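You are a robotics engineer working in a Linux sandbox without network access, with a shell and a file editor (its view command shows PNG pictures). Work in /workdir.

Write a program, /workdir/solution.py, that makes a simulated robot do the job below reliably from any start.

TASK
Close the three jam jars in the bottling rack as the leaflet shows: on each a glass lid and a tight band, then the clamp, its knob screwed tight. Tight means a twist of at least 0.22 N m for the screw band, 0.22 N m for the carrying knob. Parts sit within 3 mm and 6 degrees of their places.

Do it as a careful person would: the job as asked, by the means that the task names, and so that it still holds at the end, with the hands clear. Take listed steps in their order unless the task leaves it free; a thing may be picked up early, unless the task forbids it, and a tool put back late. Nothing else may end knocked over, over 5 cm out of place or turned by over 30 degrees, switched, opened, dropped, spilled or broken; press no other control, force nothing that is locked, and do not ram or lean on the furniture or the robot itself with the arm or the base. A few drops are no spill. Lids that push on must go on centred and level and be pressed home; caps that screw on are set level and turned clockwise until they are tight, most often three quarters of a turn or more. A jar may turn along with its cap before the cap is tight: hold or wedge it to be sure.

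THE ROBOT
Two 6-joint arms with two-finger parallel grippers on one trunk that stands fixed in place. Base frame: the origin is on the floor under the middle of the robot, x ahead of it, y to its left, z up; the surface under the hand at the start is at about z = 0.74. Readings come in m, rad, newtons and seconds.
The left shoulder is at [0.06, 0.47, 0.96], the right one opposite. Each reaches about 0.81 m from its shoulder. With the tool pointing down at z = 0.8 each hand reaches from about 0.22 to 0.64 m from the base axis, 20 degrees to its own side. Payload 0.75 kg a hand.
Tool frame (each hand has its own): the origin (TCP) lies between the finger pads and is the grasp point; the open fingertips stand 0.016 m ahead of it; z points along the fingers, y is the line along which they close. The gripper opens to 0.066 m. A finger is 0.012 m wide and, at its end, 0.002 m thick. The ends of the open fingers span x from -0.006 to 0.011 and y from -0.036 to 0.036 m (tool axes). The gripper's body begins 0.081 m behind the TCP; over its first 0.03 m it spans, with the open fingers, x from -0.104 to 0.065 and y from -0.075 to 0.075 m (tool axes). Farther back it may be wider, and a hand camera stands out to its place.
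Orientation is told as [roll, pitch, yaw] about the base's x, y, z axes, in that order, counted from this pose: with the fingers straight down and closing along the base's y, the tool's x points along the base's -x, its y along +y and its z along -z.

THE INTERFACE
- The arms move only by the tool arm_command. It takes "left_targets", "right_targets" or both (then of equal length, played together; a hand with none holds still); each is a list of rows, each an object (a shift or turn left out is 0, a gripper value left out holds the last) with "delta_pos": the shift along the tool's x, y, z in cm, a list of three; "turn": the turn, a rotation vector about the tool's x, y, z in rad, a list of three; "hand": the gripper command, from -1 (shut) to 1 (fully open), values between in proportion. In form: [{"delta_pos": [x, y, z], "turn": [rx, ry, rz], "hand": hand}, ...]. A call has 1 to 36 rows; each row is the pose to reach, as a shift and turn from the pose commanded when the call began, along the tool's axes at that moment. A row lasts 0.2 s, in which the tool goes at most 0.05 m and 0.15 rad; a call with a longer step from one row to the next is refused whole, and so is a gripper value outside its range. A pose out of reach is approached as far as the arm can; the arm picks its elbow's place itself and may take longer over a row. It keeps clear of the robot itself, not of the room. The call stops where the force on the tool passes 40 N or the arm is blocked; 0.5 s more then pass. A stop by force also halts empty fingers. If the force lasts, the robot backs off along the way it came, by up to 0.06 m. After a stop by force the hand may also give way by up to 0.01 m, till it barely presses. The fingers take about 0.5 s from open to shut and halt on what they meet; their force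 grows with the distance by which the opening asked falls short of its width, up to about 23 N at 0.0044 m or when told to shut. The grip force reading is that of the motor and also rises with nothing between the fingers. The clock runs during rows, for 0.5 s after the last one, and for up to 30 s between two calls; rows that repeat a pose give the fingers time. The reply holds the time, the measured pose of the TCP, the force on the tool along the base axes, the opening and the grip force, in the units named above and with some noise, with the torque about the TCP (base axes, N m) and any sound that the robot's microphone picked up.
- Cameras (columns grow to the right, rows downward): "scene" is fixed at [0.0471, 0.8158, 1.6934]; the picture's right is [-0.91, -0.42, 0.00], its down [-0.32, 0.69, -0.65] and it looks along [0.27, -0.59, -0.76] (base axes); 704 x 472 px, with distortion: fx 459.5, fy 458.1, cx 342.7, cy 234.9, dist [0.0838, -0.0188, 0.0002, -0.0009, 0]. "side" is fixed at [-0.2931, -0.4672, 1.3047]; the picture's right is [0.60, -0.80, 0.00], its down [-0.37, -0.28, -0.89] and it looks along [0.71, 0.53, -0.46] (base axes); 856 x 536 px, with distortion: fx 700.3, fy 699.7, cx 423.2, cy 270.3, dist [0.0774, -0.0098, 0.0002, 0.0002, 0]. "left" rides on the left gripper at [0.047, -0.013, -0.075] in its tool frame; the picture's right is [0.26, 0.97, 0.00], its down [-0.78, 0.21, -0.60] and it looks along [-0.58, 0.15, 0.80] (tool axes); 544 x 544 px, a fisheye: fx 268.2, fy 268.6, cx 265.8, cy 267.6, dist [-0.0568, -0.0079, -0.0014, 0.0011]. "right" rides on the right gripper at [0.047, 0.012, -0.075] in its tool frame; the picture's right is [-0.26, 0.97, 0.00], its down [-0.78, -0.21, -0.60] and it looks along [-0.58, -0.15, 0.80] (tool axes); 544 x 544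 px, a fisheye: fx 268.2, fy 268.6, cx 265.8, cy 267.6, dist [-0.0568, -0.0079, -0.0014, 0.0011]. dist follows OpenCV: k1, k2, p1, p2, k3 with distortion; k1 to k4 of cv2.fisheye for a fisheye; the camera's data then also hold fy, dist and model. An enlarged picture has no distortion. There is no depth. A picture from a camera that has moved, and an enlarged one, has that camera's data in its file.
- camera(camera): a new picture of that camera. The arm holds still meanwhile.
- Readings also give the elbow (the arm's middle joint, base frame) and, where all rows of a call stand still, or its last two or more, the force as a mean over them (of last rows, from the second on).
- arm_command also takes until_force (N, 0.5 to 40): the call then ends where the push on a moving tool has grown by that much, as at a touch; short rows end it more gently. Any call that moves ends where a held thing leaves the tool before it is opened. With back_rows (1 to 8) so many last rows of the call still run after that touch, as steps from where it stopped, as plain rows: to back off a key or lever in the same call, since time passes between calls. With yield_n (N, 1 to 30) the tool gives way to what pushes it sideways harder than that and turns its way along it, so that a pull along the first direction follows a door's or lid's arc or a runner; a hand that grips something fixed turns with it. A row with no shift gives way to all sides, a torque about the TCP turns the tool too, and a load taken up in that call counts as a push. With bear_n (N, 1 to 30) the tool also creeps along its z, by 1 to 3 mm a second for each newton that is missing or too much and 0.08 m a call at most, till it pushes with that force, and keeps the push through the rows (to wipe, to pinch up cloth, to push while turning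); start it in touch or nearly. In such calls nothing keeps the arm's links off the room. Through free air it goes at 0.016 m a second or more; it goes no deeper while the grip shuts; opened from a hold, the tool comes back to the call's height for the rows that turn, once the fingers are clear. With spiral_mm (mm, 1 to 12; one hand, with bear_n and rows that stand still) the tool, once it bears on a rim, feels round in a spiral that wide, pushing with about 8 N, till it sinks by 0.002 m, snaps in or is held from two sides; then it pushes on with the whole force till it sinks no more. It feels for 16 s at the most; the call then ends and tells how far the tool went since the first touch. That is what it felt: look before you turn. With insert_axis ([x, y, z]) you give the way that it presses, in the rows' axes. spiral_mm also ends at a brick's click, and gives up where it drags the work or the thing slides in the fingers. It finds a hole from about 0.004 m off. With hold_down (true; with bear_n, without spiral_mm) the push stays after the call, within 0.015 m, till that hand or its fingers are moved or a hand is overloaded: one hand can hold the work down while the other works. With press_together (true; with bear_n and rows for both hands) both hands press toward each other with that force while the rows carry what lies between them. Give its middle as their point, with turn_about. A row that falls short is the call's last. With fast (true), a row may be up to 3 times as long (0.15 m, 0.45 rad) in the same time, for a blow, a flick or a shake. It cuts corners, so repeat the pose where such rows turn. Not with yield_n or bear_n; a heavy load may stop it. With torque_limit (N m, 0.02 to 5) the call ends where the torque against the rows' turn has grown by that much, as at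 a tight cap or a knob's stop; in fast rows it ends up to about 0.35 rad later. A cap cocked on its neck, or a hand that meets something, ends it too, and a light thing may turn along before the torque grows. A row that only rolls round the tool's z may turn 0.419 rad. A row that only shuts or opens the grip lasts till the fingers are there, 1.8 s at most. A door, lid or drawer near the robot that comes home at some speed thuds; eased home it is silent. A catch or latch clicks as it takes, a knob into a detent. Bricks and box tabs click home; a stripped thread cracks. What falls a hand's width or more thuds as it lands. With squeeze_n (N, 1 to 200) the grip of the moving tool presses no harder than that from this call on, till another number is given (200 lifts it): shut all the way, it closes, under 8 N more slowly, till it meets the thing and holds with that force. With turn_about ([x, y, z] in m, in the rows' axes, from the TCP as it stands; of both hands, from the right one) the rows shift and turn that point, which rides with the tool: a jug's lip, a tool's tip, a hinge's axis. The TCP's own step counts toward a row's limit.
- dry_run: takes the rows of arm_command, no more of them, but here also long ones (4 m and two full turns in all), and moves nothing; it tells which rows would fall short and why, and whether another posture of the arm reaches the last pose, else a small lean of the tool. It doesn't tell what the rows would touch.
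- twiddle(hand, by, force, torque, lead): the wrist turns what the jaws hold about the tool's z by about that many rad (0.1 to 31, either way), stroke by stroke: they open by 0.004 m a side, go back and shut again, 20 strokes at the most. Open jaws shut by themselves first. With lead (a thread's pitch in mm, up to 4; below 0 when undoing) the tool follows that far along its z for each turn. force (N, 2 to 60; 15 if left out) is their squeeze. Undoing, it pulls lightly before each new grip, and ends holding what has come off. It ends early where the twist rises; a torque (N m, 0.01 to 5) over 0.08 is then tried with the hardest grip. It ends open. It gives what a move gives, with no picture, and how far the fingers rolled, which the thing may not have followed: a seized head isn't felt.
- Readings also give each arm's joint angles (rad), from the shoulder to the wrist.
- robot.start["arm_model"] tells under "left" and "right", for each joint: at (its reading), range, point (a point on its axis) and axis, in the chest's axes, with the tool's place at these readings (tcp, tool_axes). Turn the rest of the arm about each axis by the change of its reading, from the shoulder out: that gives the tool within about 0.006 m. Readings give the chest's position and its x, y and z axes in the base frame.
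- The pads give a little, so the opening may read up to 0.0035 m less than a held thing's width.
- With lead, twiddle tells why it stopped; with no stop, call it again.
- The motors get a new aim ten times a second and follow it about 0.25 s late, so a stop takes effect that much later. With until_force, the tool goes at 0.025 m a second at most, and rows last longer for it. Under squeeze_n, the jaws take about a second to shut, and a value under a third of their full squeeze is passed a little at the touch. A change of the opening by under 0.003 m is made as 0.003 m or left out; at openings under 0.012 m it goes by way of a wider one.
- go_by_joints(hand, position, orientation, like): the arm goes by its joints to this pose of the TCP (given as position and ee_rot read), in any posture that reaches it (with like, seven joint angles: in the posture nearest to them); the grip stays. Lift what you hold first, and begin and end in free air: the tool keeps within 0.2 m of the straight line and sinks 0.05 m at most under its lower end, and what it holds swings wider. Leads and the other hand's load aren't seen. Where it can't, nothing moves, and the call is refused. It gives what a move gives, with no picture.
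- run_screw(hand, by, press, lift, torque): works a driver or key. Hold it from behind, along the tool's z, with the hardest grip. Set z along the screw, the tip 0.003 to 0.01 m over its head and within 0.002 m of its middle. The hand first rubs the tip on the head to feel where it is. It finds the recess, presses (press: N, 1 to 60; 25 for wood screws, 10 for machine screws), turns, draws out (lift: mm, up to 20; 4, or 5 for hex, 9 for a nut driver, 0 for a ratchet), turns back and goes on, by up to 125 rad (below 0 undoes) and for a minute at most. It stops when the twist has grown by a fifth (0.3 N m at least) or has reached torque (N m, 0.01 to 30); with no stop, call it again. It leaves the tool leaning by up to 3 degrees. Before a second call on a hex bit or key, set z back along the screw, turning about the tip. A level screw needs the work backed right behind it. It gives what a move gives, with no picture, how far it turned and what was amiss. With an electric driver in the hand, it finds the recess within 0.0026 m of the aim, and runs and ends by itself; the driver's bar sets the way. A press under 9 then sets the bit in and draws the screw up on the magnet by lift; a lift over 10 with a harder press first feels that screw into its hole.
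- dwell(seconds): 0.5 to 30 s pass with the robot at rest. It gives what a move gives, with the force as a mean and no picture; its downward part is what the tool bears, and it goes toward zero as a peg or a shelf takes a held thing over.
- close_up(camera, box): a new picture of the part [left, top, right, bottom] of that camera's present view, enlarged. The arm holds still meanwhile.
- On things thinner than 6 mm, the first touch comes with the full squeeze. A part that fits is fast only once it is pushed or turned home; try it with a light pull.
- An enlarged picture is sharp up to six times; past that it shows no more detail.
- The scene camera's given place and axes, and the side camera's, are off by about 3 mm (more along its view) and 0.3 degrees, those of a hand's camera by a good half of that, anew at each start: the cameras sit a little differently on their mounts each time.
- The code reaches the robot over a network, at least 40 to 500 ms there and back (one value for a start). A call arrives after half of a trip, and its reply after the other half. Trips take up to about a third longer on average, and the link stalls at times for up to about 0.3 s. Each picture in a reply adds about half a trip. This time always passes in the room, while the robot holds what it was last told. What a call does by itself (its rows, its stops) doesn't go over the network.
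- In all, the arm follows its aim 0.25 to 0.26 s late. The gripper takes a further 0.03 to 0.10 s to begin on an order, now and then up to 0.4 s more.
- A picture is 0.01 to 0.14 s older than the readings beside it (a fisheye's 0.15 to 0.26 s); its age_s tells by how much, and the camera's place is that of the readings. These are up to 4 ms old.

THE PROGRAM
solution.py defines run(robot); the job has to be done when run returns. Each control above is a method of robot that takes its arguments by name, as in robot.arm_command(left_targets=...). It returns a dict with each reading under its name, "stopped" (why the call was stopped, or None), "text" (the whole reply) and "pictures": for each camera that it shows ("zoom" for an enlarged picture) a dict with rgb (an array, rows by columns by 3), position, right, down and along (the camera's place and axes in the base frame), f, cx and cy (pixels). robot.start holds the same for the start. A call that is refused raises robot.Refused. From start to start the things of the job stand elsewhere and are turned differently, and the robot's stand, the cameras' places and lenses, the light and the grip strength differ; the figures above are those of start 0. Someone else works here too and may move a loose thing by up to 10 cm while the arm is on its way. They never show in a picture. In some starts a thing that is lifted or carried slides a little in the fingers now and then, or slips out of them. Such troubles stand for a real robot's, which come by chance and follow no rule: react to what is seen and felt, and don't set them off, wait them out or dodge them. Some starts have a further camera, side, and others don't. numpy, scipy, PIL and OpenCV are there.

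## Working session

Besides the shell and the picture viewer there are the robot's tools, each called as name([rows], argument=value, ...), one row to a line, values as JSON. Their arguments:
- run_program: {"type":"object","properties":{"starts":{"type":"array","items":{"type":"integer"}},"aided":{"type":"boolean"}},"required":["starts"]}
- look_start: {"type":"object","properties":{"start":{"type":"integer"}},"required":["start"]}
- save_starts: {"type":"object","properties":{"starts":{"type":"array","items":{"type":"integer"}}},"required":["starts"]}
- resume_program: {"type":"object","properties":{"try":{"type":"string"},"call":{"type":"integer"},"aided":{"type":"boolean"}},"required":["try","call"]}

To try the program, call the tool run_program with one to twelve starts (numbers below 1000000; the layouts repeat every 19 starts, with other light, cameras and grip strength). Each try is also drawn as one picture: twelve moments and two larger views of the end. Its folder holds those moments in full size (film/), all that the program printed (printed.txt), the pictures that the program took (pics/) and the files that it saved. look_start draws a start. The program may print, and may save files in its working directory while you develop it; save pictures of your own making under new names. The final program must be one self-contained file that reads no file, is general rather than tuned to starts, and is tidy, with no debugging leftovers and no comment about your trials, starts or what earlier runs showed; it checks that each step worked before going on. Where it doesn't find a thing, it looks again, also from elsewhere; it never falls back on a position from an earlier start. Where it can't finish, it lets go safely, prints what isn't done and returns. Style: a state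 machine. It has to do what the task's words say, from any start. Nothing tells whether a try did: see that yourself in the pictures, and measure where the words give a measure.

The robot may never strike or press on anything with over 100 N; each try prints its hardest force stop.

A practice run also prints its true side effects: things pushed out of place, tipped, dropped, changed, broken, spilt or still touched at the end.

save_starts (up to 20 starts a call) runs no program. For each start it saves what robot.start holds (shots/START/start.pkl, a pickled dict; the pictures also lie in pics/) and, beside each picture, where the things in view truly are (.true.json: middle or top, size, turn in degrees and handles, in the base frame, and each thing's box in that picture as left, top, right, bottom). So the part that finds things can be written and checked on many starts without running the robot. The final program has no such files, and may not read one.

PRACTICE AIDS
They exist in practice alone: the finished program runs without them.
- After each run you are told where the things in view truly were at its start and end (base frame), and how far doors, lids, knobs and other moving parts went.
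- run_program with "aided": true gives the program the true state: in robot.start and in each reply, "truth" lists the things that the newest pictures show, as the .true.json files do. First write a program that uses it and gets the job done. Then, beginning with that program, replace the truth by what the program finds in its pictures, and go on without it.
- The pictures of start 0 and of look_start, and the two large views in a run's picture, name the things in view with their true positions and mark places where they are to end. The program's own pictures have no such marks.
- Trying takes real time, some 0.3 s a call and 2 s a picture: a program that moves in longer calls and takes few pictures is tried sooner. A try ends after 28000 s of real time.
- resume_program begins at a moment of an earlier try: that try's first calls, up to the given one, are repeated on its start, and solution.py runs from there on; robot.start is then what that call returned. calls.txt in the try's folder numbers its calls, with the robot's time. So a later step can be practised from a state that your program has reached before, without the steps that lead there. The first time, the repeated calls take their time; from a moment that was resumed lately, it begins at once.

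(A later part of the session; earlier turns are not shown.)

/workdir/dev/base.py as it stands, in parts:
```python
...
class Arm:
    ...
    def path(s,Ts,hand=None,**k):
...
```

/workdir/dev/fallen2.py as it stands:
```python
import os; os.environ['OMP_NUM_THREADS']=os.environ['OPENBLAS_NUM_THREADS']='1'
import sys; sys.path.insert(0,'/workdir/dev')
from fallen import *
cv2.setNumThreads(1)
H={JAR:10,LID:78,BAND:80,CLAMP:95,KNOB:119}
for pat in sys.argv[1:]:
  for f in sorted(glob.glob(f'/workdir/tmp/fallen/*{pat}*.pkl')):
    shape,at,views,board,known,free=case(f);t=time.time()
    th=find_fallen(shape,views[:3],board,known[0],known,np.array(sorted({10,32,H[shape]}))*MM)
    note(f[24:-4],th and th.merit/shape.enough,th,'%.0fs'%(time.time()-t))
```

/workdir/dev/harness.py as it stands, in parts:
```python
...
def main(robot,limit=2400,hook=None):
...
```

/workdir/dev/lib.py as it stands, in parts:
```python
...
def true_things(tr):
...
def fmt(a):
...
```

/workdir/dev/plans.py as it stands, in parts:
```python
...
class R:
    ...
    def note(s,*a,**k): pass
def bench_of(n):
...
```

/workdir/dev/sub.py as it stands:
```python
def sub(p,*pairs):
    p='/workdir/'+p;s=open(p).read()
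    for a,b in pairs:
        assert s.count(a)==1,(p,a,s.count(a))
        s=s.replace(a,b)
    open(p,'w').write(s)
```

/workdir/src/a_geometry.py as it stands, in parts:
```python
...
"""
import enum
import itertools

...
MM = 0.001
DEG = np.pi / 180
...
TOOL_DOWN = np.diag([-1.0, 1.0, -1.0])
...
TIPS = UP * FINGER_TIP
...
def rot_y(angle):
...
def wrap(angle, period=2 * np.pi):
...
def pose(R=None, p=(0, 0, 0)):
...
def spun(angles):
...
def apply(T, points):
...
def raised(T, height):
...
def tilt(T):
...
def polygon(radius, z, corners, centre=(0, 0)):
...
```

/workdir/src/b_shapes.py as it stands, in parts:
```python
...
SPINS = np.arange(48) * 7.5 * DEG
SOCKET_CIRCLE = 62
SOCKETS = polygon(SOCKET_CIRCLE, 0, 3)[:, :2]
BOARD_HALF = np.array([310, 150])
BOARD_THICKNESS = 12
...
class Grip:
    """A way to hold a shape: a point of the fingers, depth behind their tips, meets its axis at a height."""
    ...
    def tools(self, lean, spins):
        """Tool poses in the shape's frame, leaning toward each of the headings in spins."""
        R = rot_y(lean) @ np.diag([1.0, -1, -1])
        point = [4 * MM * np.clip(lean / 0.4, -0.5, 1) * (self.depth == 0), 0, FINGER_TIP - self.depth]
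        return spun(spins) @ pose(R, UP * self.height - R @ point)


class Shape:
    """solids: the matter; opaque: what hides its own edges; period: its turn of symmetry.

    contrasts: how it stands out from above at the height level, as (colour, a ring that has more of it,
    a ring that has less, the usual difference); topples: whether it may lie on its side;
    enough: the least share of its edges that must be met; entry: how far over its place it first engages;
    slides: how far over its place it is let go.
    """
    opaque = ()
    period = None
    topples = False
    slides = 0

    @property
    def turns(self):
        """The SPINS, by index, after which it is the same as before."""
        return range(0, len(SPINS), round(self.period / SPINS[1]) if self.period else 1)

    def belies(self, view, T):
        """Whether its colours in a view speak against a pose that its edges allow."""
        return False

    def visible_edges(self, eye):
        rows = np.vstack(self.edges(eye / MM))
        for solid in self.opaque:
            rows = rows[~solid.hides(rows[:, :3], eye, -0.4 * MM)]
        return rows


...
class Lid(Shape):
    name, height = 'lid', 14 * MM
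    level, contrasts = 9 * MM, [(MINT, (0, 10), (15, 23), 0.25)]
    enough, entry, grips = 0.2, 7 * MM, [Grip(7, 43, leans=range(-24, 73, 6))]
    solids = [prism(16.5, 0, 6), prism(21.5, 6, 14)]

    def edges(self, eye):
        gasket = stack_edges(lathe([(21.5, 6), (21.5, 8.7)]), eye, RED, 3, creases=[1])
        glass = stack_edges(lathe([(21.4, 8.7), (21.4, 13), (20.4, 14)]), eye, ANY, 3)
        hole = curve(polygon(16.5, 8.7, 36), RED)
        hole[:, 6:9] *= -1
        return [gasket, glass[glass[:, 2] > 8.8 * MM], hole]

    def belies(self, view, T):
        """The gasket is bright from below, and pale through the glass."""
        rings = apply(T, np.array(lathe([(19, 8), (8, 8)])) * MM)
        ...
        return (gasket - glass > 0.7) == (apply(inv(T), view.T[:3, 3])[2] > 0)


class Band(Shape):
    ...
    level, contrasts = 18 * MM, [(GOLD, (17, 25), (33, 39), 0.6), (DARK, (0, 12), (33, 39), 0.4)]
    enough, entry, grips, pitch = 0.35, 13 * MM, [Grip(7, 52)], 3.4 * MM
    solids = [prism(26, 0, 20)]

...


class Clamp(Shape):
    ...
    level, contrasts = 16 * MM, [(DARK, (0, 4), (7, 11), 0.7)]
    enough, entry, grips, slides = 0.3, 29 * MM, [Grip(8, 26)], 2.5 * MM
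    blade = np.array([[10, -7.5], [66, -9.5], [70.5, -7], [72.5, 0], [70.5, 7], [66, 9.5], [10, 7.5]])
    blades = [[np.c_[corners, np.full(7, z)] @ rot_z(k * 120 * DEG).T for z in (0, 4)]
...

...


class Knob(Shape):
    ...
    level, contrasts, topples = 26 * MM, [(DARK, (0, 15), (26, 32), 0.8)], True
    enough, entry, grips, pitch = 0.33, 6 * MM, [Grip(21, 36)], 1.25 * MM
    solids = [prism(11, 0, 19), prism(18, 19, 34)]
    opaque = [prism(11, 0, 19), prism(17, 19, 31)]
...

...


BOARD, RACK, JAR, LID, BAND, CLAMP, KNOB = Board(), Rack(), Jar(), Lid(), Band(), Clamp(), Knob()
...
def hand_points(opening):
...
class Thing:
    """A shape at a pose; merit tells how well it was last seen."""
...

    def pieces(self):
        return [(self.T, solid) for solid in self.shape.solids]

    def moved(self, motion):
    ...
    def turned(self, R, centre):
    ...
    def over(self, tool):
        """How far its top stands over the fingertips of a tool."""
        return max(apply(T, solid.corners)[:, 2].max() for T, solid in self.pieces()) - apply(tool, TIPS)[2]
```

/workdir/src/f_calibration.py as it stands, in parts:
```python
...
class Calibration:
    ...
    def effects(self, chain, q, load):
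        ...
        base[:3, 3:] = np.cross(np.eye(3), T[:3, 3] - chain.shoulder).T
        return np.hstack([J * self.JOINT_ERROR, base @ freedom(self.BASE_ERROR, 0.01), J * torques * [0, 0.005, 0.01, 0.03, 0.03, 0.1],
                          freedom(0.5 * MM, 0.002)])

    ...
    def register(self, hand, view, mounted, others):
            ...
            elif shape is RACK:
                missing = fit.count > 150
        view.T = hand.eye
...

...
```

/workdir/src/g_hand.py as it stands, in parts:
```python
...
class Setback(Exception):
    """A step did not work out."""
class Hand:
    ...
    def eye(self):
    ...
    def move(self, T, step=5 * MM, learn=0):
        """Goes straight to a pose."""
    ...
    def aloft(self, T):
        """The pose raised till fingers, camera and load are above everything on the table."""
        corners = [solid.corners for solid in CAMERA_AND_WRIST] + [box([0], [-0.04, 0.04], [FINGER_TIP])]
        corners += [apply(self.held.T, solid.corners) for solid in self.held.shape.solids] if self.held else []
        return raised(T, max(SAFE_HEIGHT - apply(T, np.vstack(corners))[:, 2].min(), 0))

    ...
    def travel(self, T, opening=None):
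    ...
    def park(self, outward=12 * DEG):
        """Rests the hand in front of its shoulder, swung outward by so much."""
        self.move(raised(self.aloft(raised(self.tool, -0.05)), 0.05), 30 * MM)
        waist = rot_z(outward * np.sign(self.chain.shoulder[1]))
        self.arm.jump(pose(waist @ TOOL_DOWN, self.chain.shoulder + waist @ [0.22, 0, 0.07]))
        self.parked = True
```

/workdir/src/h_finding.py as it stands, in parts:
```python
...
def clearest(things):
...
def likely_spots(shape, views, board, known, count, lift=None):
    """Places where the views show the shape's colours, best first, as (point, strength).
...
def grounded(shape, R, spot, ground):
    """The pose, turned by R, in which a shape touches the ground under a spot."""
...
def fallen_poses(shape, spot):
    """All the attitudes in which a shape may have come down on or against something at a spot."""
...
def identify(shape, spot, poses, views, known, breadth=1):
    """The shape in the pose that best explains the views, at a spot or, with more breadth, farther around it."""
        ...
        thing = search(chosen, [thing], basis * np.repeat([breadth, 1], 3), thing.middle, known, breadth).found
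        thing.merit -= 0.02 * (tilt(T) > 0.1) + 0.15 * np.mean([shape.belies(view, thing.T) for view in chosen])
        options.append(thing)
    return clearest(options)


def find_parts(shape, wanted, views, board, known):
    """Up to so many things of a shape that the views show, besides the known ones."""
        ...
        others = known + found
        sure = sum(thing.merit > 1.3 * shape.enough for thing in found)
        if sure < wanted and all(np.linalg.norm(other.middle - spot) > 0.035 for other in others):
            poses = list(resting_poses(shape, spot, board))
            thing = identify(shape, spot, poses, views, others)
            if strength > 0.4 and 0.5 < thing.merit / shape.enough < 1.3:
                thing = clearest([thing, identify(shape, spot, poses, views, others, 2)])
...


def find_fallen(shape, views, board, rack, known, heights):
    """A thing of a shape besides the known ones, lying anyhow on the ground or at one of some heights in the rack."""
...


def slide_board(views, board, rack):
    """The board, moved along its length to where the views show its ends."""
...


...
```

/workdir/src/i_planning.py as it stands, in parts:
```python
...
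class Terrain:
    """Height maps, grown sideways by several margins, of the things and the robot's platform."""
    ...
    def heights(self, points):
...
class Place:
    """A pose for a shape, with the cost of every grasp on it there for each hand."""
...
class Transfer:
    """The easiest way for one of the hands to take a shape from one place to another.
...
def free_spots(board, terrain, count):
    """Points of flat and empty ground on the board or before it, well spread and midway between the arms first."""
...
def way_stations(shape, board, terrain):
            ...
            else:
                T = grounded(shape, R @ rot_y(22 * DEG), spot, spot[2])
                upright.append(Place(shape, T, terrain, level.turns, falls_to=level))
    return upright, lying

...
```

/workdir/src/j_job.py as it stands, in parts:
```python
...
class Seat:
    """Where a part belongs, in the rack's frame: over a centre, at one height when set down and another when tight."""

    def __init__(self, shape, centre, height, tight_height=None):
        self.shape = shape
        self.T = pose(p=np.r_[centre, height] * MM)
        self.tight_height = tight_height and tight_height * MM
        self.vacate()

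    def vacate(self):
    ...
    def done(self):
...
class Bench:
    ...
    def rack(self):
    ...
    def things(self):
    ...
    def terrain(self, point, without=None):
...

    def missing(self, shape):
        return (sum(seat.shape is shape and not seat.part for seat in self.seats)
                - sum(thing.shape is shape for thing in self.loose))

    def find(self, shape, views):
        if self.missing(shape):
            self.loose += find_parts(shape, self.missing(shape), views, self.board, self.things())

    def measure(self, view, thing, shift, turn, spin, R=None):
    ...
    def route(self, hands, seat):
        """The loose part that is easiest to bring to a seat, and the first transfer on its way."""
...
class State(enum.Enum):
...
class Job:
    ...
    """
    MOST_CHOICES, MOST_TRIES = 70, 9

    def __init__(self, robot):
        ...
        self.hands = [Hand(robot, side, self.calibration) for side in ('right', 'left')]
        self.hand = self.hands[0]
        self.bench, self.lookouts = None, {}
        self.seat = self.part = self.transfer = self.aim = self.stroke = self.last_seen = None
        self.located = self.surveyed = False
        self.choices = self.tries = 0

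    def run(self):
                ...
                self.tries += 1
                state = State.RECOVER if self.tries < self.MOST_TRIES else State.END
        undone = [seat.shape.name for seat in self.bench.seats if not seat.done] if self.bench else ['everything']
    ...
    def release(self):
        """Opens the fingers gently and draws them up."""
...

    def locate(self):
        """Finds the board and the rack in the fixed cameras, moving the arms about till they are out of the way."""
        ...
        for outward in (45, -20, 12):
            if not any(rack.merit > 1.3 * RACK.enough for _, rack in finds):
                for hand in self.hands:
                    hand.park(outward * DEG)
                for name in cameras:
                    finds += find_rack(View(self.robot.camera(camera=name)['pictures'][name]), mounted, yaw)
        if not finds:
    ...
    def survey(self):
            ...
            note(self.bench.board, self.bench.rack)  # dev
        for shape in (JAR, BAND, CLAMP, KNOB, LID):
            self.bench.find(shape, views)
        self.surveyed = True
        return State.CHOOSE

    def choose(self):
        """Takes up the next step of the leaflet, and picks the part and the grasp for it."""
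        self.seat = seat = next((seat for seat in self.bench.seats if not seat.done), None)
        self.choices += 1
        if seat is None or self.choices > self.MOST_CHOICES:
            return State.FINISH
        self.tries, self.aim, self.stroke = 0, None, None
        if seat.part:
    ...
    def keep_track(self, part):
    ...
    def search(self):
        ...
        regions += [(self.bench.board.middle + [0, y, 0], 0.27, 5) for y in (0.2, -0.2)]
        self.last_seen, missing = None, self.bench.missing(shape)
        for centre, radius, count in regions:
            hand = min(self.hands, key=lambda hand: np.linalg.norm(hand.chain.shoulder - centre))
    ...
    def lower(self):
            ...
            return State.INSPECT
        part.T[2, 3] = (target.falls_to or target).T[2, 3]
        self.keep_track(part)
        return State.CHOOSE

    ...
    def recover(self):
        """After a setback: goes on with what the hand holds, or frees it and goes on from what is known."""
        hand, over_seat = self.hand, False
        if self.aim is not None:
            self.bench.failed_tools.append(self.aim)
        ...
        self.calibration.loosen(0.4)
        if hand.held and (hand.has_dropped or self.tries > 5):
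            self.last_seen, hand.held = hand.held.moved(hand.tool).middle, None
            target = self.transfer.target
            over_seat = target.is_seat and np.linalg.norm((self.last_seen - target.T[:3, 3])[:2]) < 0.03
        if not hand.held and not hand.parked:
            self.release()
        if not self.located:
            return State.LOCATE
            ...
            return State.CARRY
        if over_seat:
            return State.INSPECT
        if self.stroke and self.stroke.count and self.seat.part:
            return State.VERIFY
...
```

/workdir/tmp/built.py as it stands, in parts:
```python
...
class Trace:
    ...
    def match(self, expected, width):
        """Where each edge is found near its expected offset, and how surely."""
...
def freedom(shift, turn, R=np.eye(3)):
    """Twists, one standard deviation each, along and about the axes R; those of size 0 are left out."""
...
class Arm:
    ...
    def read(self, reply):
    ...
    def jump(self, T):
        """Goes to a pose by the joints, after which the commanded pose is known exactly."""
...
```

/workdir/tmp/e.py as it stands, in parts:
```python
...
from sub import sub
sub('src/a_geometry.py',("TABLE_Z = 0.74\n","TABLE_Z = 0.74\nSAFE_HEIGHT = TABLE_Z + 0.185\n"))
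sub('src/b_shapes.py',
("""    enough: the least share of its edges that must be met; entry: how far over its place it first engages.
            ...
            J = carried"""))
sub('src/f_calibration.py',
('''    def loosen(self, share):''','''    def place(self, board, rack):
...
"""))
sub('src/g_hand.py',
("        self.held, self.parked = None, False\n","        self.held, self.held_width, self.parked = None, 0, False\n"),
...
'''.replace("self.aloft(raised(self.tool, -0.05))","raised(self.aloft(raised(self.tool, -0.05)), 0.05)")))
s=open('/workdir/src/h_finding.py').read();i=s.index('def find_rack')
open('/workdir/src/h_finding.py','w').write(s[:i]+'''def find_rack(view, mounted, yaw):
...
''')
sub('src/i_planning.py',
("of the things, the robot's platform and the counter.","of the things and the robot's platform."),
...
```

```bash
cd /workdir; cat > t.py <<'E'
import re,glob,collections,numpy as np
S=collections.defaultdict(list)
for f in glob.glob('/workdir/runs/0[12][079]*/notes.txt'):
    if '010_' in f: continue
    st=''
    for l in open(f):
        if re.match('[A-Z]+ t=',l): st=l.split()[0]
        m=re.match(r'  cand (\w+) \(.*?\) (\S+) (\S+) .* t(\d+) <err\((.*?)\) t(\d+)',l)
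        if m:
            e=np.linalg.norm(list(map(float,m[5].split())));ok=e<7 and abs(int(m[4])-int(m[6]))<15
            S[m[1],'true' if ok else 'near' if e<25 else 'false'].append(float(m[3]))
        m=re.match(r'  measure n(\d+) q(\S+) x(\S+) \(.*?\) (\w+)\(.* t(\d+) <err\((.*?)\) t(\d+)',l)
        if m and st=='INSPECT':
            e=np.linalg.norm(list(map(float,m[6].split())));ok=e<4 and abs(int(m[5])-int(m[7]))<8
            if ok: S[m[4],'seated'].append(float(m[2])-.004*float(m[3]))
for k,a in sorted(S.items()): print(k,len(a),np.percentile(a,[0,5,25,50,75,95,100]).round(2))
E
python3 t.py; grep "cand knob" runs/020_start383/notes.txt | tail -5
```

```text
('band', 'false') 160 [0.04 0.05 0.07 0.09 0.13 0.21 0.24]
('band', 'near') 31 [0.07 0.08 0.12 0.34 0.58 0.63 0.7 ]
('band', 'seated') 47 [0.52 0.58 0.65 0.68 0.71 0.75 0.78]
('band', 'true') 50 [0.16 0.48 0.55 0.62 0.65 0.69 0.73]
('clamp', 'false') 26 [0.05 0.07 0.08 0.11 0.12 0.17 0.19]
('clamp', 'near') 6 [0.35 0.37 0.44 0.46 0.5  0.51 0.51]
('clamp', 'seated') 15 [0.4  0.41 0.43 0.46 0.47 0.48 0.49]
('clamp', 'true') 18 [0.38 0.43 0.47 0.49 0.5  0.54 0.55]
('jar', 'false') 160 [0.03 0.05 0.08 0.1  0.14 0.18 0.27]
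('jar', 'near') 15 [0.09 0.1  0.24 0.39 0.4  0.45 0.46]
('jar', 'seated') 59 [0.32 0.35 0.4  0.44 0.49 0.53 0.59]
('jar', 'true') 70 [0.26 0.29 0.34 0.38 0.41 0.44 0.48]
('knob', 'false') 27 [0.11 0.13 0.16 0.2  0.24 0.29 0.32]
('knob', 'near') 9 [0.4  0.41 0.44 0.7  0.71 0.82 0.83]
('knob', 'seated') 14 [0.46 0.52 0.59 0.66 0.7  0.75 0.78]
('knob', 'true') 15 [0.51 0.55 0.64 0.69 0.73 0.79 0.8 ]
('lid', 'false') 218 [0.01 0.02 0.03 0.04 0.06 0.1  0.21]
('lid', 'near') 17 [0.17 0.17 0.29 0.39 0.47 0.63 0.73]
('lid', 'seated') 54 [0.4  0.41 0.44 0.48 0.5  0.54 0.58]
('lid', 'true') 56 [0.22 0.29 0.34 0.39 0.44 0.5  0.53]
  cand knob (464 -218 778) 0.25 0.16 knob(456 -217 769) t0
  cand knob (550 44 778) 0.24 0.31 knob(537 40 769) t91
  cand knob (418 50 778) 0.24 0.14 knob(425 51 770) t88
  cand knob (548 148 778) 0.23 0.32 knob(552 140 770) t92
  cand knob (464 488 766) 0.23 0.24 knob(475 484 758) t90
```

```bash
cd /workdir; cat > t.py <<'E'
import re,glob,collections,numpy as np
S=collections.defaultdict(list)
for f in glob.glob('/workdir/runs/0[12][0479]*/notes.txt'):
    if '010_' in f: continue
    st=''
    for l in open(f):
        if re.match('[A-Z]+ t=',l): st=l.split()[0]
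        if l.startswith(' look'): first=True
        m=re.match(r'  measure n(\d+) q(\S+) x(\S+) \(.*?\) (\w+)\(.* t(\d+) <err\((.*?)\) t(\d+)',l)
        if m and first:
            first=False
            e=np.linalg.norm(list(map(float,m[6].split())));ok=e<4 and abs(int(m[5])-int(m[7]))<8
            if ok and ('014_' not in f or m[4]!='knob'): S[m[4],'approach' if st=='APPROACH' else 'seat' if st in('INSPECT','ENGAGE','TWIST','VERIFY') else 'held'].append(float(m[2])-.004*float(m[3]))
for k,a in sorted(S.items()): print(k,len(a),np.percentile(a,[0,1,5,25,50,75,100]).round(2))
E
python3 t.py; grep -A9 "SEARCH t=.* #87" runs/020_start383/notes.txt | cut -c1-150
```

```text
('band', 'approach') 109 [0.44 0.52 0.54 0.63 0.66 0.7  0.75]
('band', 'held') 495 [0.46 0.5  0.55 0.63 0.67 0.7  0.77]
('band', 'seat') 542 [0.48 0.49 0.56 0.64 0.68 0.71 0.78]
('clamp', 'approach') 49 [0.36 0.37 0.41 0.43 0.45 0.48 0.51]
('clamp', 'held') 210 [0.33 0.35 0.37 0.41 0.44 0.47 0.52]
('clamp', 'seat') 28 [0.36 0.36 0.37 0.44 0.46 0.47 0.51]
('jar', 'approach') 139 [0.31 0.32 0.34 0.39 0.42 0.45 0.59]
('jar', 'held') 674 [0.3  0.34 0.38 0.43 0.47 0.5  0.62]
('jar', 'seat') 93 [0.32 0.32 0.35 0.4  0.44 0.49 0.59]
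('knob', 'approach') 20 [0.44 0.44 0.46 0.6  0.67 0.76 0.85]
('knob', 'held') 104 [0.25 0.39 0.5  0.6  0.67 0.72 0.79]
('knob', 'seat') 147 [0.29 0.38 0.5  0.62 0.69 0.73 0.83]
('lid', 'approach') 110 [0.27 0.4  0.41 0.45 0.48 0.53 0.61]
('lid', 'held') 474 [0.23 0.39 0.42 0.47 0.5  0.54 0.62]
('lid', 'seat') 86 [0.4  0.4  0.41 0.45 0.48 0.5  0.59]
SEARCH t=2194 #873
 look #875 (-0.0 -0.0 0.3 0.9 -1.2 0.1)  rack n616 q0.43 x2 board n124 q0.73 x1
 look #877 (-0.4 0.0 -0.0 -0.3 0.4 -0.7)  rack n441 q0.43 x2 board n195 q0.65 x3
 look #879 (0.5 -0.2 -0.2 0.1 -1.2 1.3)  rack n667 q0.41 x3 board n165 q0.74 x2
  cand knob (330 92 766) 0.66 0.40 knob(329 92 757) t0 <err(0.6 0.9 -0.1) t180>
  cand knob (562 -236 767) 0.43 0.32 knob(574 -248 760) t90 <err(246 -339 3.1) t180>
  cand knob (504 -72 778) 0.40 0.27 knob(505 -78 769) t0 <err(177 -169 12.2) t180>
  cand knob (462 -234 768) 0.33 0.20 knob(464 -257 761) t88 <err(136 -348 3.6) t180>
  cand knob (520 -108 778) 0.29 0.30 knob(520 -103 769) t0 <err(192 -194 12.1) t180>
  cand knob (322 458 766) 0.27 0.24 knob(315 455 758) t92 <err(-12.8 364 0.5) t180>
```

```bash
cd /workdir; cat > t.py <<'E'
import sys; sys.path.insert(0,'/workdir/dev')
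from sub import sub
s=open('src/h_finding.py').read()
a=s.index('def find_fallen');b=s.index('def slide_board')
s=s[:a]+'''def find_anyhow(shape, views, board, rack, known, heights):
    """The likeliest further thing of a shape, even if it has fallen on the ground or at one of some heights in the rack."""
    best = clearest([Thing(shape, np.eye(4)), *find_parts(shape, 1, views, board, known)])
    for lift in (0, *heights):
        spots = [spot for spot, _ in ([] if best.sure else likely_spots(shape, views, board, known, 8, lift))
                 if all(np.linalg.norm((other.middle - spot)[:2]) > 0.03 for other in known if other.shape is shape)
                 and (not lift or np.linalg.norm((rack.middle - spot)[:2]) < 0.11)]
        for spot in spots[:2]:
            if not best.sure:
                best = clearest([best, identify(shape, spot, fallen_poses(shape, spot), views, known)])
                note('  fallen', shape.name, spot, best.merit / shape.enough, best)  # dev
    return best


'''+s[b:]
open('src/h_finding.py','w').write(s)
sub('src/h_finding.py',
('''        sure = sum(thing.merit > 1.3 * shape.enough for thing in found)
''','''        sure = sum(thing.sure for thing in found)
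'''),
("if strength > 0.4 and 0.5 < thing.merit / shape.enough < 1.3:","if strength > 0.4 and thing.merit > 0.4 * shape.enough and not thing.sure:"),
('''        thing.merit -= 0.02 * (tilt(T) > 0.1) + 0.15 * np.mean([shape.belies(view, thing.T) for view in chosen])
''','''        thing.merit -= 0.02 * (tilt(T) > 0.1)
        thing.merit *= 1 - 0.7 * np.mean([shape.belies(view, thing.T) for view in chosen]) ** 2
'''))
sub('src/b_shapes.py',
('''    def pieces(self):''','''    @property
    def sure(self):
        return self.merit > 1.3 * self.shape.enough

    def corners(self):
        return apply(self.T, np.vstack([solid.corners for solid in self.shape.solids]))

    def pieces(self):'''),
("return max(apply(T, solid.corners)[:, 2].max() for T, solid in self.pieces()) - apply(tool, TIPS)[2]","return self.corners()[:, 2].max() - apply(tool, TIPS)[2]"),
("np.clip(lean / 0.4, -0.5, 1)","np.clip(wrap(lean, np.pi) / 0.4, -0.5, 1)"),
('''    enough, entry, grips = 0.2, 7 * MM, [Grip(7, 43, leans=range(-24, 73, 6))]
''','''    enough, entry, rights_from = 0.25, 7 * MM, (22, 79)
    grips = [Grip(7, 43, leans=range(-24, 73, 6)), Grip(9.5, 43, leans=UPTURNED)]
'''),
('''    enough, entry, grips, pitch = 0.35, 13 * MM, [Grip(7, 52)], 3.4 * MM
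''','''    enough, entry, pitch, topples, rights_from = 0.35, 13 * MM, 3.4 * MM, True, (22,)
    grips = [Grip(7, 52), Grip(13, 52, leans=UPTURNED)]
'''),
('''    enough, entry, grips, slides = 0.3, 29 * MM, [Grip(8, 26)], 2.5 * MM
''','''    enough, entry, slides, rights_from = 0.3, 29 * MM, 2.5 * MM, (22,)
    grips = [Grip(8, 26)]
'''),
('''    enough, entry, grips, pitch = 0.33, 6 * MM, [Grip(21, 36)], 1.25 * MM
''','''    enough, entry, pitch = 0.35, 6 * MM, 1.25 * MM
    grips = [Grip(21, 36), Grip(28, 36, leans=UPTURNED)]
'''),
('''SOCKET_CIRCLE = 62
SOCKETS = polygon(SOCKET_CIRCLE, 0, 3)[:, :2]
''','''UPTURNED = range(144, 241, 6)
SOCKETS = polygon(62, 0, 3)[:, :2]
'''),
('''    a ring that has less, the usual difference); topples: whether it may lie on its side;
    enough: the least share of its edges that must be met; entry: how far over its place it first engages;
    slides: how far over its place it is let go.
    """
    opaque = ()
''','''    a ring that has less, the usual difference); enough: the least share of its edges that must be met.

    topples: whether it may lie on its side; rights_from: tilts, in degrees, from which it falls upright when let go;
    entry: how far over its place it first engages; slides: how far over its place it is let go.
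    """
    opaque = rights_from = ()
'''))
sub('src/i_planning.py',
('''            else:
                T = grounded(shape, R @ rot_y(22 * DEG), spot, spot[2])
''','''            for angle in shape.rights_from:
                T = grounded(shape, R @ rot_y(angle * DEG), spot, spot[2])
'''))
sub('src/f_calibration.py',("missing = fit.count > 150","missing = fit.count > 150 and fit.quality < 0.78 * RACK.enough"),
('''        return np.hstack([J * self.JOINT_ERROR, base @ freedom(self.BASE_ERROR, 0.01), J * torques * [0, 0.005, 0.01, 0.03, 0.03, 0.1],
                          freedom(0.5 * MM, 0.002)])''','''        sag = J * torques * [0, 0.005, 0.01, 0.03, 0.03, 0.1]
        return np.hstack([J * self.JOINT_ERROR, base @ freedom(self.BASE_ERROR, 0.01), sag, freedom(0.5 * MM, 0.002)])'''))
sub('src/g_hand.py',
('''        self.move(raised(self.aloft(raised(self.tool, -0.05)), 0.05), 30 * MM)
''',''),
("self.arm.jump(pose(waist @ TOOL_DOWN","self.travel(pose(waist @ TOOL_DOWN"),
("[apply(self.held.T, solid.corners) for solid in self.held.shape.solids] if","[self.held.corners()] if"))
sub('src/j_job.py',
('''    def find(self, shape, views):
        if self.missing(shape):
            self.loose += find_parts(shape, self.missing(shape), views, self.board, self.things())
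''','''    def find_for(self, seat, views):
        return find_anyhow(seat.shape, views, self.board, self.rack, self.things(), sorted({10 * MM, 32 * MM, seat.T[2, 3]}))
'''),
('''    def missing(self, shape):
        return (sum(seat.shape is shape and not seat.part for seat in self.seats)
                - sum(thing.shape is shape for thing in self.loose))
''','''    def find_all(self, views):
        for shape in (JAR, BAND, CLAMP, KNOB, LID):
            wanted = sum(seat.shape is shape for seat in self.seats)
            self.loose += find_parts(shape, wanted, views, self.board, self.things())
'''),
('''        for shape in (JAR, BAND, CLAMP, KNOB, LID):
            self.bench.find(shape, views)
''','''        self.bench.find_all(views)
'''),
('''        self.last_seen, missing = None, self.bench.missing(shape)
''','''        self.last_seen = None
'''),
('''            self.bench.find(shape, views)
            if self.bench.missing(shape) < missing:
                return State.CHOOSE
        raise Setback(f'a {shape.name} is not to be seen')
''','''            part = self.bench.find_for(self.seat, views)
            if part.sure:
                break
            self.seat.patience -= 2
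        if part.merit < 0.85 * shape.enough:
            raise Setback(f'a {shape.name} is not to be seen')
        self.keep_track(part)
        return State.CHOOSE
'''),
("any(rack.merit > 1.3 * RACK.enough for _, rack in finds)","any(rack.sure for _, rack in finds)"),
('''    """Where a part belongs, in the rack's frame: over a centre, at one height when set down and another when tight."""
''','''    """Where a part belongs, in the rack's frame: over a centre, at one height when set down and another when tight.

    patience counts down with every new attempt at it.
    """
'''),
('''        self.tight_height = tight_height and tight_height * MM
''','''        self.tight_height = tight_height and tight_height * MM
        self.patience = 36
'''),
("    MOST_CHOICES, MOST_TRIES = 70, 9\n","    MOST_TRIES = 9\n"),
("self.choices = self.tries = 0","self.tries = 0"),
("if self.tries < self.MOST_TRIES else State.END","if self.tries < self.MOST_TRIES else State.FINISH"),
('''        self.choices += 1
        if seat is None or self.choices > self.MOST_CHOICES:
            return State.FINISH
''','''        if seat is None or seat.patience <= 0:
            return State.FINISH
        seat.patience -= 1
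'''),
('''        hand, over_seat = self.hand, False
''','''        hand = self.hand
'''),
('''        if hand.held and (hand.has_dropped or self.tries > 5):
            self.last_seen, hand.held = hand.held.moved(hand.tool).middle, None
            target = self.transfer.target
            over_seat = target.is_seat and np.linalg.norm((self.last_seen - target.T[:3, 3])[:2]) < 0.03
        if not hand.held and not hand.parked:
            self.release()
''','''        if not hand.held or hand.has_dropped or self.tries > 5:
            self.free_hand()
'''),
('''        if over_seat:
            return State.INSPECT
''',''),
('''    def locate(self):''','''    def free_hand(self):
        """Lets go, after lowering anything that is still held onto whatever lies beneath it."""
        hand = self.hand
        if hand.held:
            held = hand.held.moved(hand.tool)
            self.last_seen = held.middle
            if not hand.has_dropped:
                points = np.vstack([held.corners(), apply(hand.tool, hand_points(hand.arm.opening))])
                ground = Terrain(self.bench.board, self.bench.things(), []).heights(points)[:, 0]
                with contextlib.suppress(Setback):
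                    hand.move(raised(hand.tool, (ground - points[:, 2]).max()), 8 * MM)
        if hand.held or not hand.parked:
            self.release()

    def locate(self):'''),
('''        for hand in self.hands:
            hand.park()
        return State.END
''','''        """Lets go and takes the hands clear, whether or not the job is done."""
        for step in (self.free_hand, *(hand.park for hand in self.hands)):
            try:
                step()
            except (Setback, self.robot.Refused) as trouble:
                print(f'finish: {trouble}')
        return State.END
'''))
sub('src/a_geometry.py',("import enum\n","import contextlib\nimport enum\n"))
sub('dev/fallen2.py',("find_fallen","find_anyhow"))
E
python3 t.py; python3 build.py tmp/b.py; cat dev/plans.py
```

```text
tmp/b.py 1910 lines; longest 130
"""offline: plan every transfer of saved starts, from the truth"""
import os
os.environ['OMP_NUM_THREADS']=os.environ['OPENBLAS_NUM_THREADS']='1'
from data import *
import json,lib
class R:
    n=0;Refused=KeyError
    def note(s,*a,**k): pass
def bench_of(n):
    s=pickle.load(open(f'/workdir/shots/{n}/start.pkl','rb'));tr={}
    for f in glob.glob(f'/workdir/shots/{n}/**/*.true.json',recursive=True):
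        d=json.load(open(f))
        for t in d if isinstance(d,list) else d['things']: tr[t['name'],tuple(t.get('centre',()))]=t
    th=true_things(tr.values());TRUTH[:]=th;r=R();r.start=s;j=Job(r)
    j.calibration.marks.update({t.shape:t for t in th if t.shape in(BOARD,RACK)});j.bench=Bench(j.calibration)
    j.bench.loose=[t for t in th if t.shape not in(BOARD,RACK) and t.tilt<45]
    return j
if __name__=='__main__':
  LOG[0]=open(os.devnull,'w')
  for n in map(int,sys.argv[2:]):
    j=bench_of(n);b=j.bench;out=[];t0=time.time()
    for seat in b.seats:
        if any(t.shape is seat.shape for t in b.loose):
            if sys.argv[1]=='all' or seat.shape.name in sys.argv[1]:
                part,tr=b.route(j.hands,seat)
                out.append('%s%s %s'%(seat.shape.name[0],'' if part.tilt<5 else '/',('%.1f %s%s'%(tr.cost,tr.text[0]+tr.text.split('lean')[1],'' if tr.target.is_seat else ' VIA')) if tr else 'NONE'))
            else: part=next(t for t in b.loose if t.shape is seat.shape)
            b.loose.remove(part)
        seat.part=Thing(seat.shape,seat.T.copy());seat.tight=True
    print(n,'%.0fs'%(time.time()-t0),' | '.join(out),flush=True)
```

```bash
cd /workdir; cat > t.py <<'E'
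import sys; sys.path.insert(0,'/workdir/dev')
from sub import sub
sub('src/j_job.py',
('''        part.T[2, 3] = (target.falls_to or target).T[2, 3]
        self.keep_track(part)
''','''        if not target.falls_to:
            part.T[2, 3] = target.T[2, 3]
            self.keep_track(part)
'''))
E
python3 t.py; cat > dev/flips.py <<'E'
from plans import *
LOG[0]=open(os.devnull,'w')
for n in map(int,sys.argv[1:]):
    j=bench_of(n);b=j.bench
    for seat in b.seats:
        parts=[t for t in b.loose if t.shape is seat.shape]
        if parts:
            part=parts[0]
            if seat.shape in(LID,BAND,KNOB) and part.tilt<3:
                rest=b.loose;t0=time.time();out=[]
                p=part.turned(rot_y(np.pi),part.middle)
                for k in range(3):
                    b.loose=[t for t in rest if t.shape is not seat.shape]+[p]
                    _,tr=b.route(j.hands,seat)
                    out.append('%.1f %s -> %s t%.0f'%(tr.cost,tr.text,fmt(tr.target.T[:3,3]),tilt(tr.target.T)/DEG) if tr else 'NONE')
                    if not tr or tr.target.is_seat or tilt(tr.target.T)<1.5: break
                    p=Thing(p.shape,(tr.target.falls_to or tr.target).T)
                print(n,seat.shape.name,fmt(part.middle),'%.0fs'%(time.time()-t0),' | '.join(out),flush=True);b.loose=rest
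            b.loose.remove(part)
        seat.part=Thing(seat.shape,seat.T.copy());seat.tight=True
E
cd dev; (timeout 500 python3 flips.py 0 > ../tmp/f1.txt 2>&1 & timeout 500 python3 flips.py 3 > ../tmp/f2.txt 2>&1; wait); cat ../tmp/f[12].txt
```

```text
0 lid (537 152 759) 22s 1.5 left h10 lean234 -> (305 191 760) t79
0 band (438 -224 762) 36s 1.3 right h13 lean144 -> (305 82 766) t90 | 1.9 left h7 lean42 -> (557 0.0 832) t0
0 band (346 -278 750) 33s 1.3 right h13 lean144 -> (305 82 766) t90 | 1.9 left h7 lean42 -> (464 54 832) t0
0 band (526 -169 762) 37s 1.3 right h13 lean144 -> (305 82 766) t90 | 1.9 left h7 lean42 -> (464 -54 832) t0
0 knob (357 -171 757) 21s 2.8 right h28 lean228 -> (305 -126 758) t90 | 2.2 left h21 lean48 -> (495 0.0 871) t0
3 lid (622 294 759) 22s 1.5 left h10 lean234 -> (305 216 760) t79
3 lid (338 373 747) 23s 1.7 left h10 lean234 -> (305 216 760) t79
3 lid (427 406 759) 26s 1.6 left h10 lean234 -> (305 216 760) t79
3 band (347 -78 750) 40s 1.3 right h13 lean150 -> (392 -87 778) t90 | 1.3 right h7 lean48 -> (305 100 740) t0
3 band (515 -165 762) 39s 1.3 right h13 lean228 -> (305 -118 766) t90 | 1.9 left h7 lean-30 -> (464 46 832) t0
3 knob (480 -36 769) 21s 1.3 right h28 lean228 -> (387 -57 770) t90 | 2.1 right h21 lean48 -> (495 100 871) t0
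```

```bash
cd /workdir; cat > dev/upsets.py <<'E'
"""hook: one jar, lid, band and the knob; the last three are first turned over on purpose; no screwing"""
import harness,lib,copy
from lib import *
def make(names=('lid','band','knob'),times=1):
    done={}
    def engage(job): job.seat.tight=True;return State.CHOOSE
    lib.Job.engage=engage
    def hook(job,state):
        if state.name!='CHOOSE': return
        b=job.bench
        if len(b.seats)==11: b.seats=[s for s in(b.seats[1],b.seats[4],b.seats[7],b.seats[10])]
        seat=next((s for s in b.seats if not s.done),None)
        if not seat or seat.shape.name not in names or seat in done: return
        done[seat]=1;shape=seat.shape;opts=[]
        for part in [t for t in b.loose if t.shape is shape]:
            ter=b.terrain(part.middle);src=Place(shape,part.T,ter)
            for spot in free_spots(b.board,ter,3):
                for R in spun(SPINS[::6])[:,:3,:3]:
                    for tl in (126,120):
                        tgt=Place(shape,grounded(shape,R@rot_y(tl*DEG),spot,spot[2]+.06),ter,range(48),falls_to=True);t=Transfer(job.hands,src,tgt);opts.append((t.cost+(126-tl),t,part))
        c,job.transfer,job.part=min(opts,key=lambda o:o[0]);job.seat=seat
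        if c==np.inf: note('CANNOT UPSET');return
        for t in b.loose:
            if t.shape is shape and t is not job.part: t.shape=copy.copy(shape)
        try:
            for f in(job.approach,job.grasp,job.carry,job.align,job.lower): f()
        except Setback as e: note('UPSET FAILED',e);job.free_hand()
        job.robot.dwell(seconds=1)
        note('UPSET',shape.name,[(fmt(t.middle),t.tilt) for t in true_things(job.robot.camera(camera=job.hand.side)['truth']) if t.shape is shape])
    return hook
E
cat > solution.py <<'E'
import sys,os; sys.path.insert(0,'/workdir/dev')
import harness,upsets
def run(robot): harness.main(robot,3000,upsets.make())
E
cat > dev/wrapper.py <<'E'
import sys,os; sys.path.insert(0,'/workdir/dev')
import harness
def run(robot): harness.main(robot,7000)
E
```

```text
(no output)
```

run_program(starts=[0,3,1,4], aided=true)

```text
start 0: the program ran to its end; ended at 1196 s after 483 calls; force stops 0; side effects: none; picture: runs/021_start0/film.png
truly, at the start (base frame, m): plum jam jar middle [0.352, 0.191, 0.782], turned 23.0 degrees; glass lid middle [0.693, 0.294, 0.755], turned 69.0 degrees; plum jam jar middle [0.644, 0.095, 0.789], turned 172.0 degrees; glass lid middle [0.537, 0.152, 0.759], turned 76.0 degrees; plum jam jar middle [0.503, 0.268, 0.789], turned 141.0 degrees; glass lid middle [0.377, 0.277, 0.755], turned -9.0 degrees; three-armed clamp middle [0.66, -0.244, 0.76], turned 87.0 degrees; screw band middle [0.438, -0.224, 0.762], turned 98.0 degrees; screw band middle [0.346, -0.278, 0.75], turned 73.0 degrees; screw band middle [0.526, -0.169, 0.762], turned 136.0 degrees; carrying knob middle [0.357, -0.171, 0.757], turned -166.0 degrees; bottling rack middle [0.495, 0.0, 0.814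], turned -90.0 degrees; preserving board middle [0.535, 0.0, 0.746], turned -90.0 degrees
truly, at the end (base frame, m): plum jam jar middle [0.465, -0.053, 0.799], turned 150.0 degrees; glass lid middle [0.465, -0.053, 0.837], turned -99.0 degrees; plum jam jar middle [0.644, 0.095, 0.789], turned 172.0 degrees; glass lid middle [0.537, 0.152, 0.759], turned 76.0 degrees; plum jam jar middle [0.503, 0.268, 0.789], turned 141.0 degrees; glass lid middle [0.377, 0.277, 0.754], turned -9.0 degrees; three-armed clamp middle [0.66, -0.244, 0.76], turned 87.0 degrees; screw band middle [0.465, -0.053, 0.842], turned -94.0 degrees; screw band middle [0.346, -0.278, 0.75], turned 73.0 degrees; screw band middle [0.526, -0.169, 0.762], turned 136.0 degrees; carrying knob middle [0.495, 0.0, 0.888], turned 159.0 degrees
lower: the lid does not go down on its seat
lower: the lid does not go down on its seat
lower: the lid does not go down on its seat
search: a lid is not to be seen
approach: the lid lies otherwise than it seemed
the jars are closed and clamped

start 3: the program ran to its end; ended at 905 s after 309 calls; force stops 0; side effects: none; picture: runs/021_start3/film.png
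truly, at the start (base frame, m): plum jam jar middle [0.713, 0.373, 0.782], turned 108.0 degrees; glass lid middle [0.622, 0.294, 0.759], turned -21.0 degrees; plum jam jar middle [0.681, 0.221, 0.789], turned 108.0 degrees; glass lid middle [0.338, 0.373, 0.747], turned -22.0 degrees; plum jam jar middle [0.626, 0.405, 0.789], turned -173.0 degrees; glass lid middle [0.427, 0.406, 0.759], turned 164.0 degrees; three-armed clamp middle [0.618, -0.1, 0.76], turned -90.0 degrees; screw band middle [0.347, -0.078, 0.75], turned 98.0 degrees; screw band middle [0.383, -0.201, 0.757], turned 170.0 degrees; screw band middle [0.515, -0.165, 0.762], turned -90.0 degrees; carrying knob middle [0.48, -0.036, 0.769], turned 5.0 degrees; bottling rack middle [0.495, 0.1, 0.814], turned -90.0 degrees; preserving board middle [0.535, 0.1, 0.746], turned -90.0 degrees
truly, at the end (base frame, m): plum jam jar middle [0.713, 0.373, 0.782], turned 108.0 degrees; glass lid middle [0.622, 0.294, 0.759], turned -21.0 degrees; plum jam jar middle [0.681, 0.221, 0.789], turned 108.0 degrees; glass lid middle [0.338, 0.373, 0.747], turned -22.0 degrees; plum jam jar middle [0.465, 0.153, 0.799], turned 90.0 degrees; glass lid middle [0.464, 0.153, 0.837], turned -53.0 degrees; three-armed clamp middle [0.618, -0.1, 0.76], turned -90.0 degrees; screw band middle [0.347, -0.078, 0.75], turned 98.0 degrees; screw band middle [0.382, -0.201, 0.757], turned 170.0 degrees; screw band middle [0.465, 0.153, 0.842], turned 67.0 degrees; carrying knob middle [0.495, 0.1, 0.888], turned 65.0 degrees
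truly, parts that move: linen top drawer slides from 0 (shut) to 230 (open) mm: 0 at the start, 0 to 0 on the way, 0 at the end
approach: the knob is not where it was
approach: the knob lies otherwise than it seemed
the jars are closed and clamped

start 1: the program ran to its end; ended at 1427 s after 354 calls; force stops 0; side effects: none; picture: runs/021_start1/film.png
truly, at the start (base frame, m): plum jam jar middle [0.459, 0.258, 0.789], turned -129.0 degrees; glass lid middle [0.359, 0.154, 0.747], turned 55.0 degrees; plum jam jar middle [0.62, 0.165, 0.789], turned -90.0 degrees; glass lid middle [0.635, 0.327, 0.75], turned -147.0 degrees; plum jam jar middle [0.549, 0.252, 0.789], turned 135.0 degrees; glass lid middle [0.355, 0.296, 0.747], turned -129.0 degrees; three-armed clamp middle [0.618, -0.2, 0.76], turned -90.0 degrees; screw band middle [0.449, -0.151, 0.762], turned 9.0 degrees; screw band middle [0.333, -0.17, 0.75], turned -161.0 degrees; screw band middle [0.458, -0.319, 0.759], turned 16.0 degrees; carrying knob middle [0.371, -0.262, 0.757], turned 141.0 degrees; bottling rack middle [0.495, 0.0, 0.814], turned -90.0 degrees; preserving board middle [0.535, 0.0, 0.746], turned -90.0 degrees
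truly, at the end (base frame, m): plum jam jar middle [0.459, 0.258, 0.789], turned -129.0 degrees; glass lid middle [0.359, 0.154, 0.747], turned 55.0 degrees; plum jam jar middle [0.62, 0.165, 0.789], turned -90.0 degrees; glass lid middle [0.464, 0.055, 0.837], turned -145.0 degrees; plum jam jar middle [0.464, 0.054, 0.799], turned 91.0 degrees; glass lid middle [0.355, 0.296, 0.747], turned -129.0 degrees; three-armed clamp middle [0.618, -0.2, 0.76], turned -90.0 degrees; screw band middle [0.449, -0.151, 0.762], turned 9.0 degrees; screw band middle [0.333, -0.17, 0.75], turned -161.0 degrees; screw band middle [0.198, 0.107, 0.75], turned -143.0 degrees; carrying knob middle [0.371, -0.262, 0.757], turned 141.0 degrees
truly, parts that move: linen top drawer slides from 0 (shut) to 230 (open) mm: 0 at the start, 0 to 0 on the way, 0 at the end; linen second drawer slides from 0 (shut) to 230 (open) mm: 0 at the start, 0 to 0 on the way, 0 at the end
choose: no hand can get at the band
choose: no hand can get at the band
choose: no hand can get at the band
choose: no hand can get at the band
choose: no hand can get at the band
choose: no hand can get at the band
choose: no hand can get at the band
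choose: no hand can get at the band
choose: no hand can get at the band
choose: no hand can get at the band
choose: no hand can get at the band
choose: no hand can get at the band
choose: no hand can get at the band
choose: no hand can get at the band
not done: band, knob

start 4: the program ran to its end; ended at 660 s after 260 calls; force stops 0; side effects: none; picture: runs/021_start4/film.png
truly, at the start (base frame, m): plum jam jar middle [0.505, 0.179, 0.789], turned 21.0 degrees; glass lid middle [0.348, 0.179, 0.747], turned -9.0 degrees; plum jam jar middle [0.524, 0.265, 0.789], turned 176.0 degrees; glass lid middle [0.423, 0.15, 0.759], turned 96.0 degrees; plum jam jar middle [0.653, 0.174, 0.789], turned -1.0 degrees; glass lid middle [0.363, 0.246, 0.747], turned 128.0 degrees; three-armed clamp middle [0.587, -0.275, 0.76], turned -10.0 degrees; screw band middle [0.335, -0.133, 0.75], turned 142.0 degrees; screw band middle [0.445, -0.28, 0.762], turned 30.0 degrees; screw band middle [0.349, -0.25, 0.75], turned 1.0 degrees; carrying knob middle [0.355, 0.111, 0.757], turned 104.0 degrees; bottling rack middle [0.495, 0.0, 0.814], turned -90.0 degrees; preserving board middle [0.535, 0.0, 0.746], turned -90.0 degrees
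truly, at the end (base frame, m): plum jam jar middle [0.505, 0.179, 0.789], turned 21.0 degrees; glass lid middle [0.348, 0.179, 0.747], turned -9.0 degrees; plum jam jar middle [0.464, 0.054, 0.799], turned 151.0 degrees; glass lid middle [0.465, 0.054, 0.837], turned 38.0 degrees; plum jam jar middle [0.653, 0.174, 0.789], turned -1.0 degrees; glass lid middle [0.363, 0.246, 0.747], turned 128.0 degrees; three-armed clamp middle [0.587, -0.276, 0.76], turned -10.0 degrees; screw band middle [0.335, -0.133, 0.75], turned 142.0 degrees; screw band middle [0.464, 0.054, 0.842], turned -65.0 degrees; screw band middle [0.349, -0.25, 0.75], turned 1.0 degrees; carrying knob middle [0.495, 0.0, 0.888], turned 22.0 degrees
truly, parts that move: linen top drawer slides from 0 (shut) to 230 (open) mm: 0 at the start, 0 to 0 on the way, 0 at the end
the jars are closed and clamped
```

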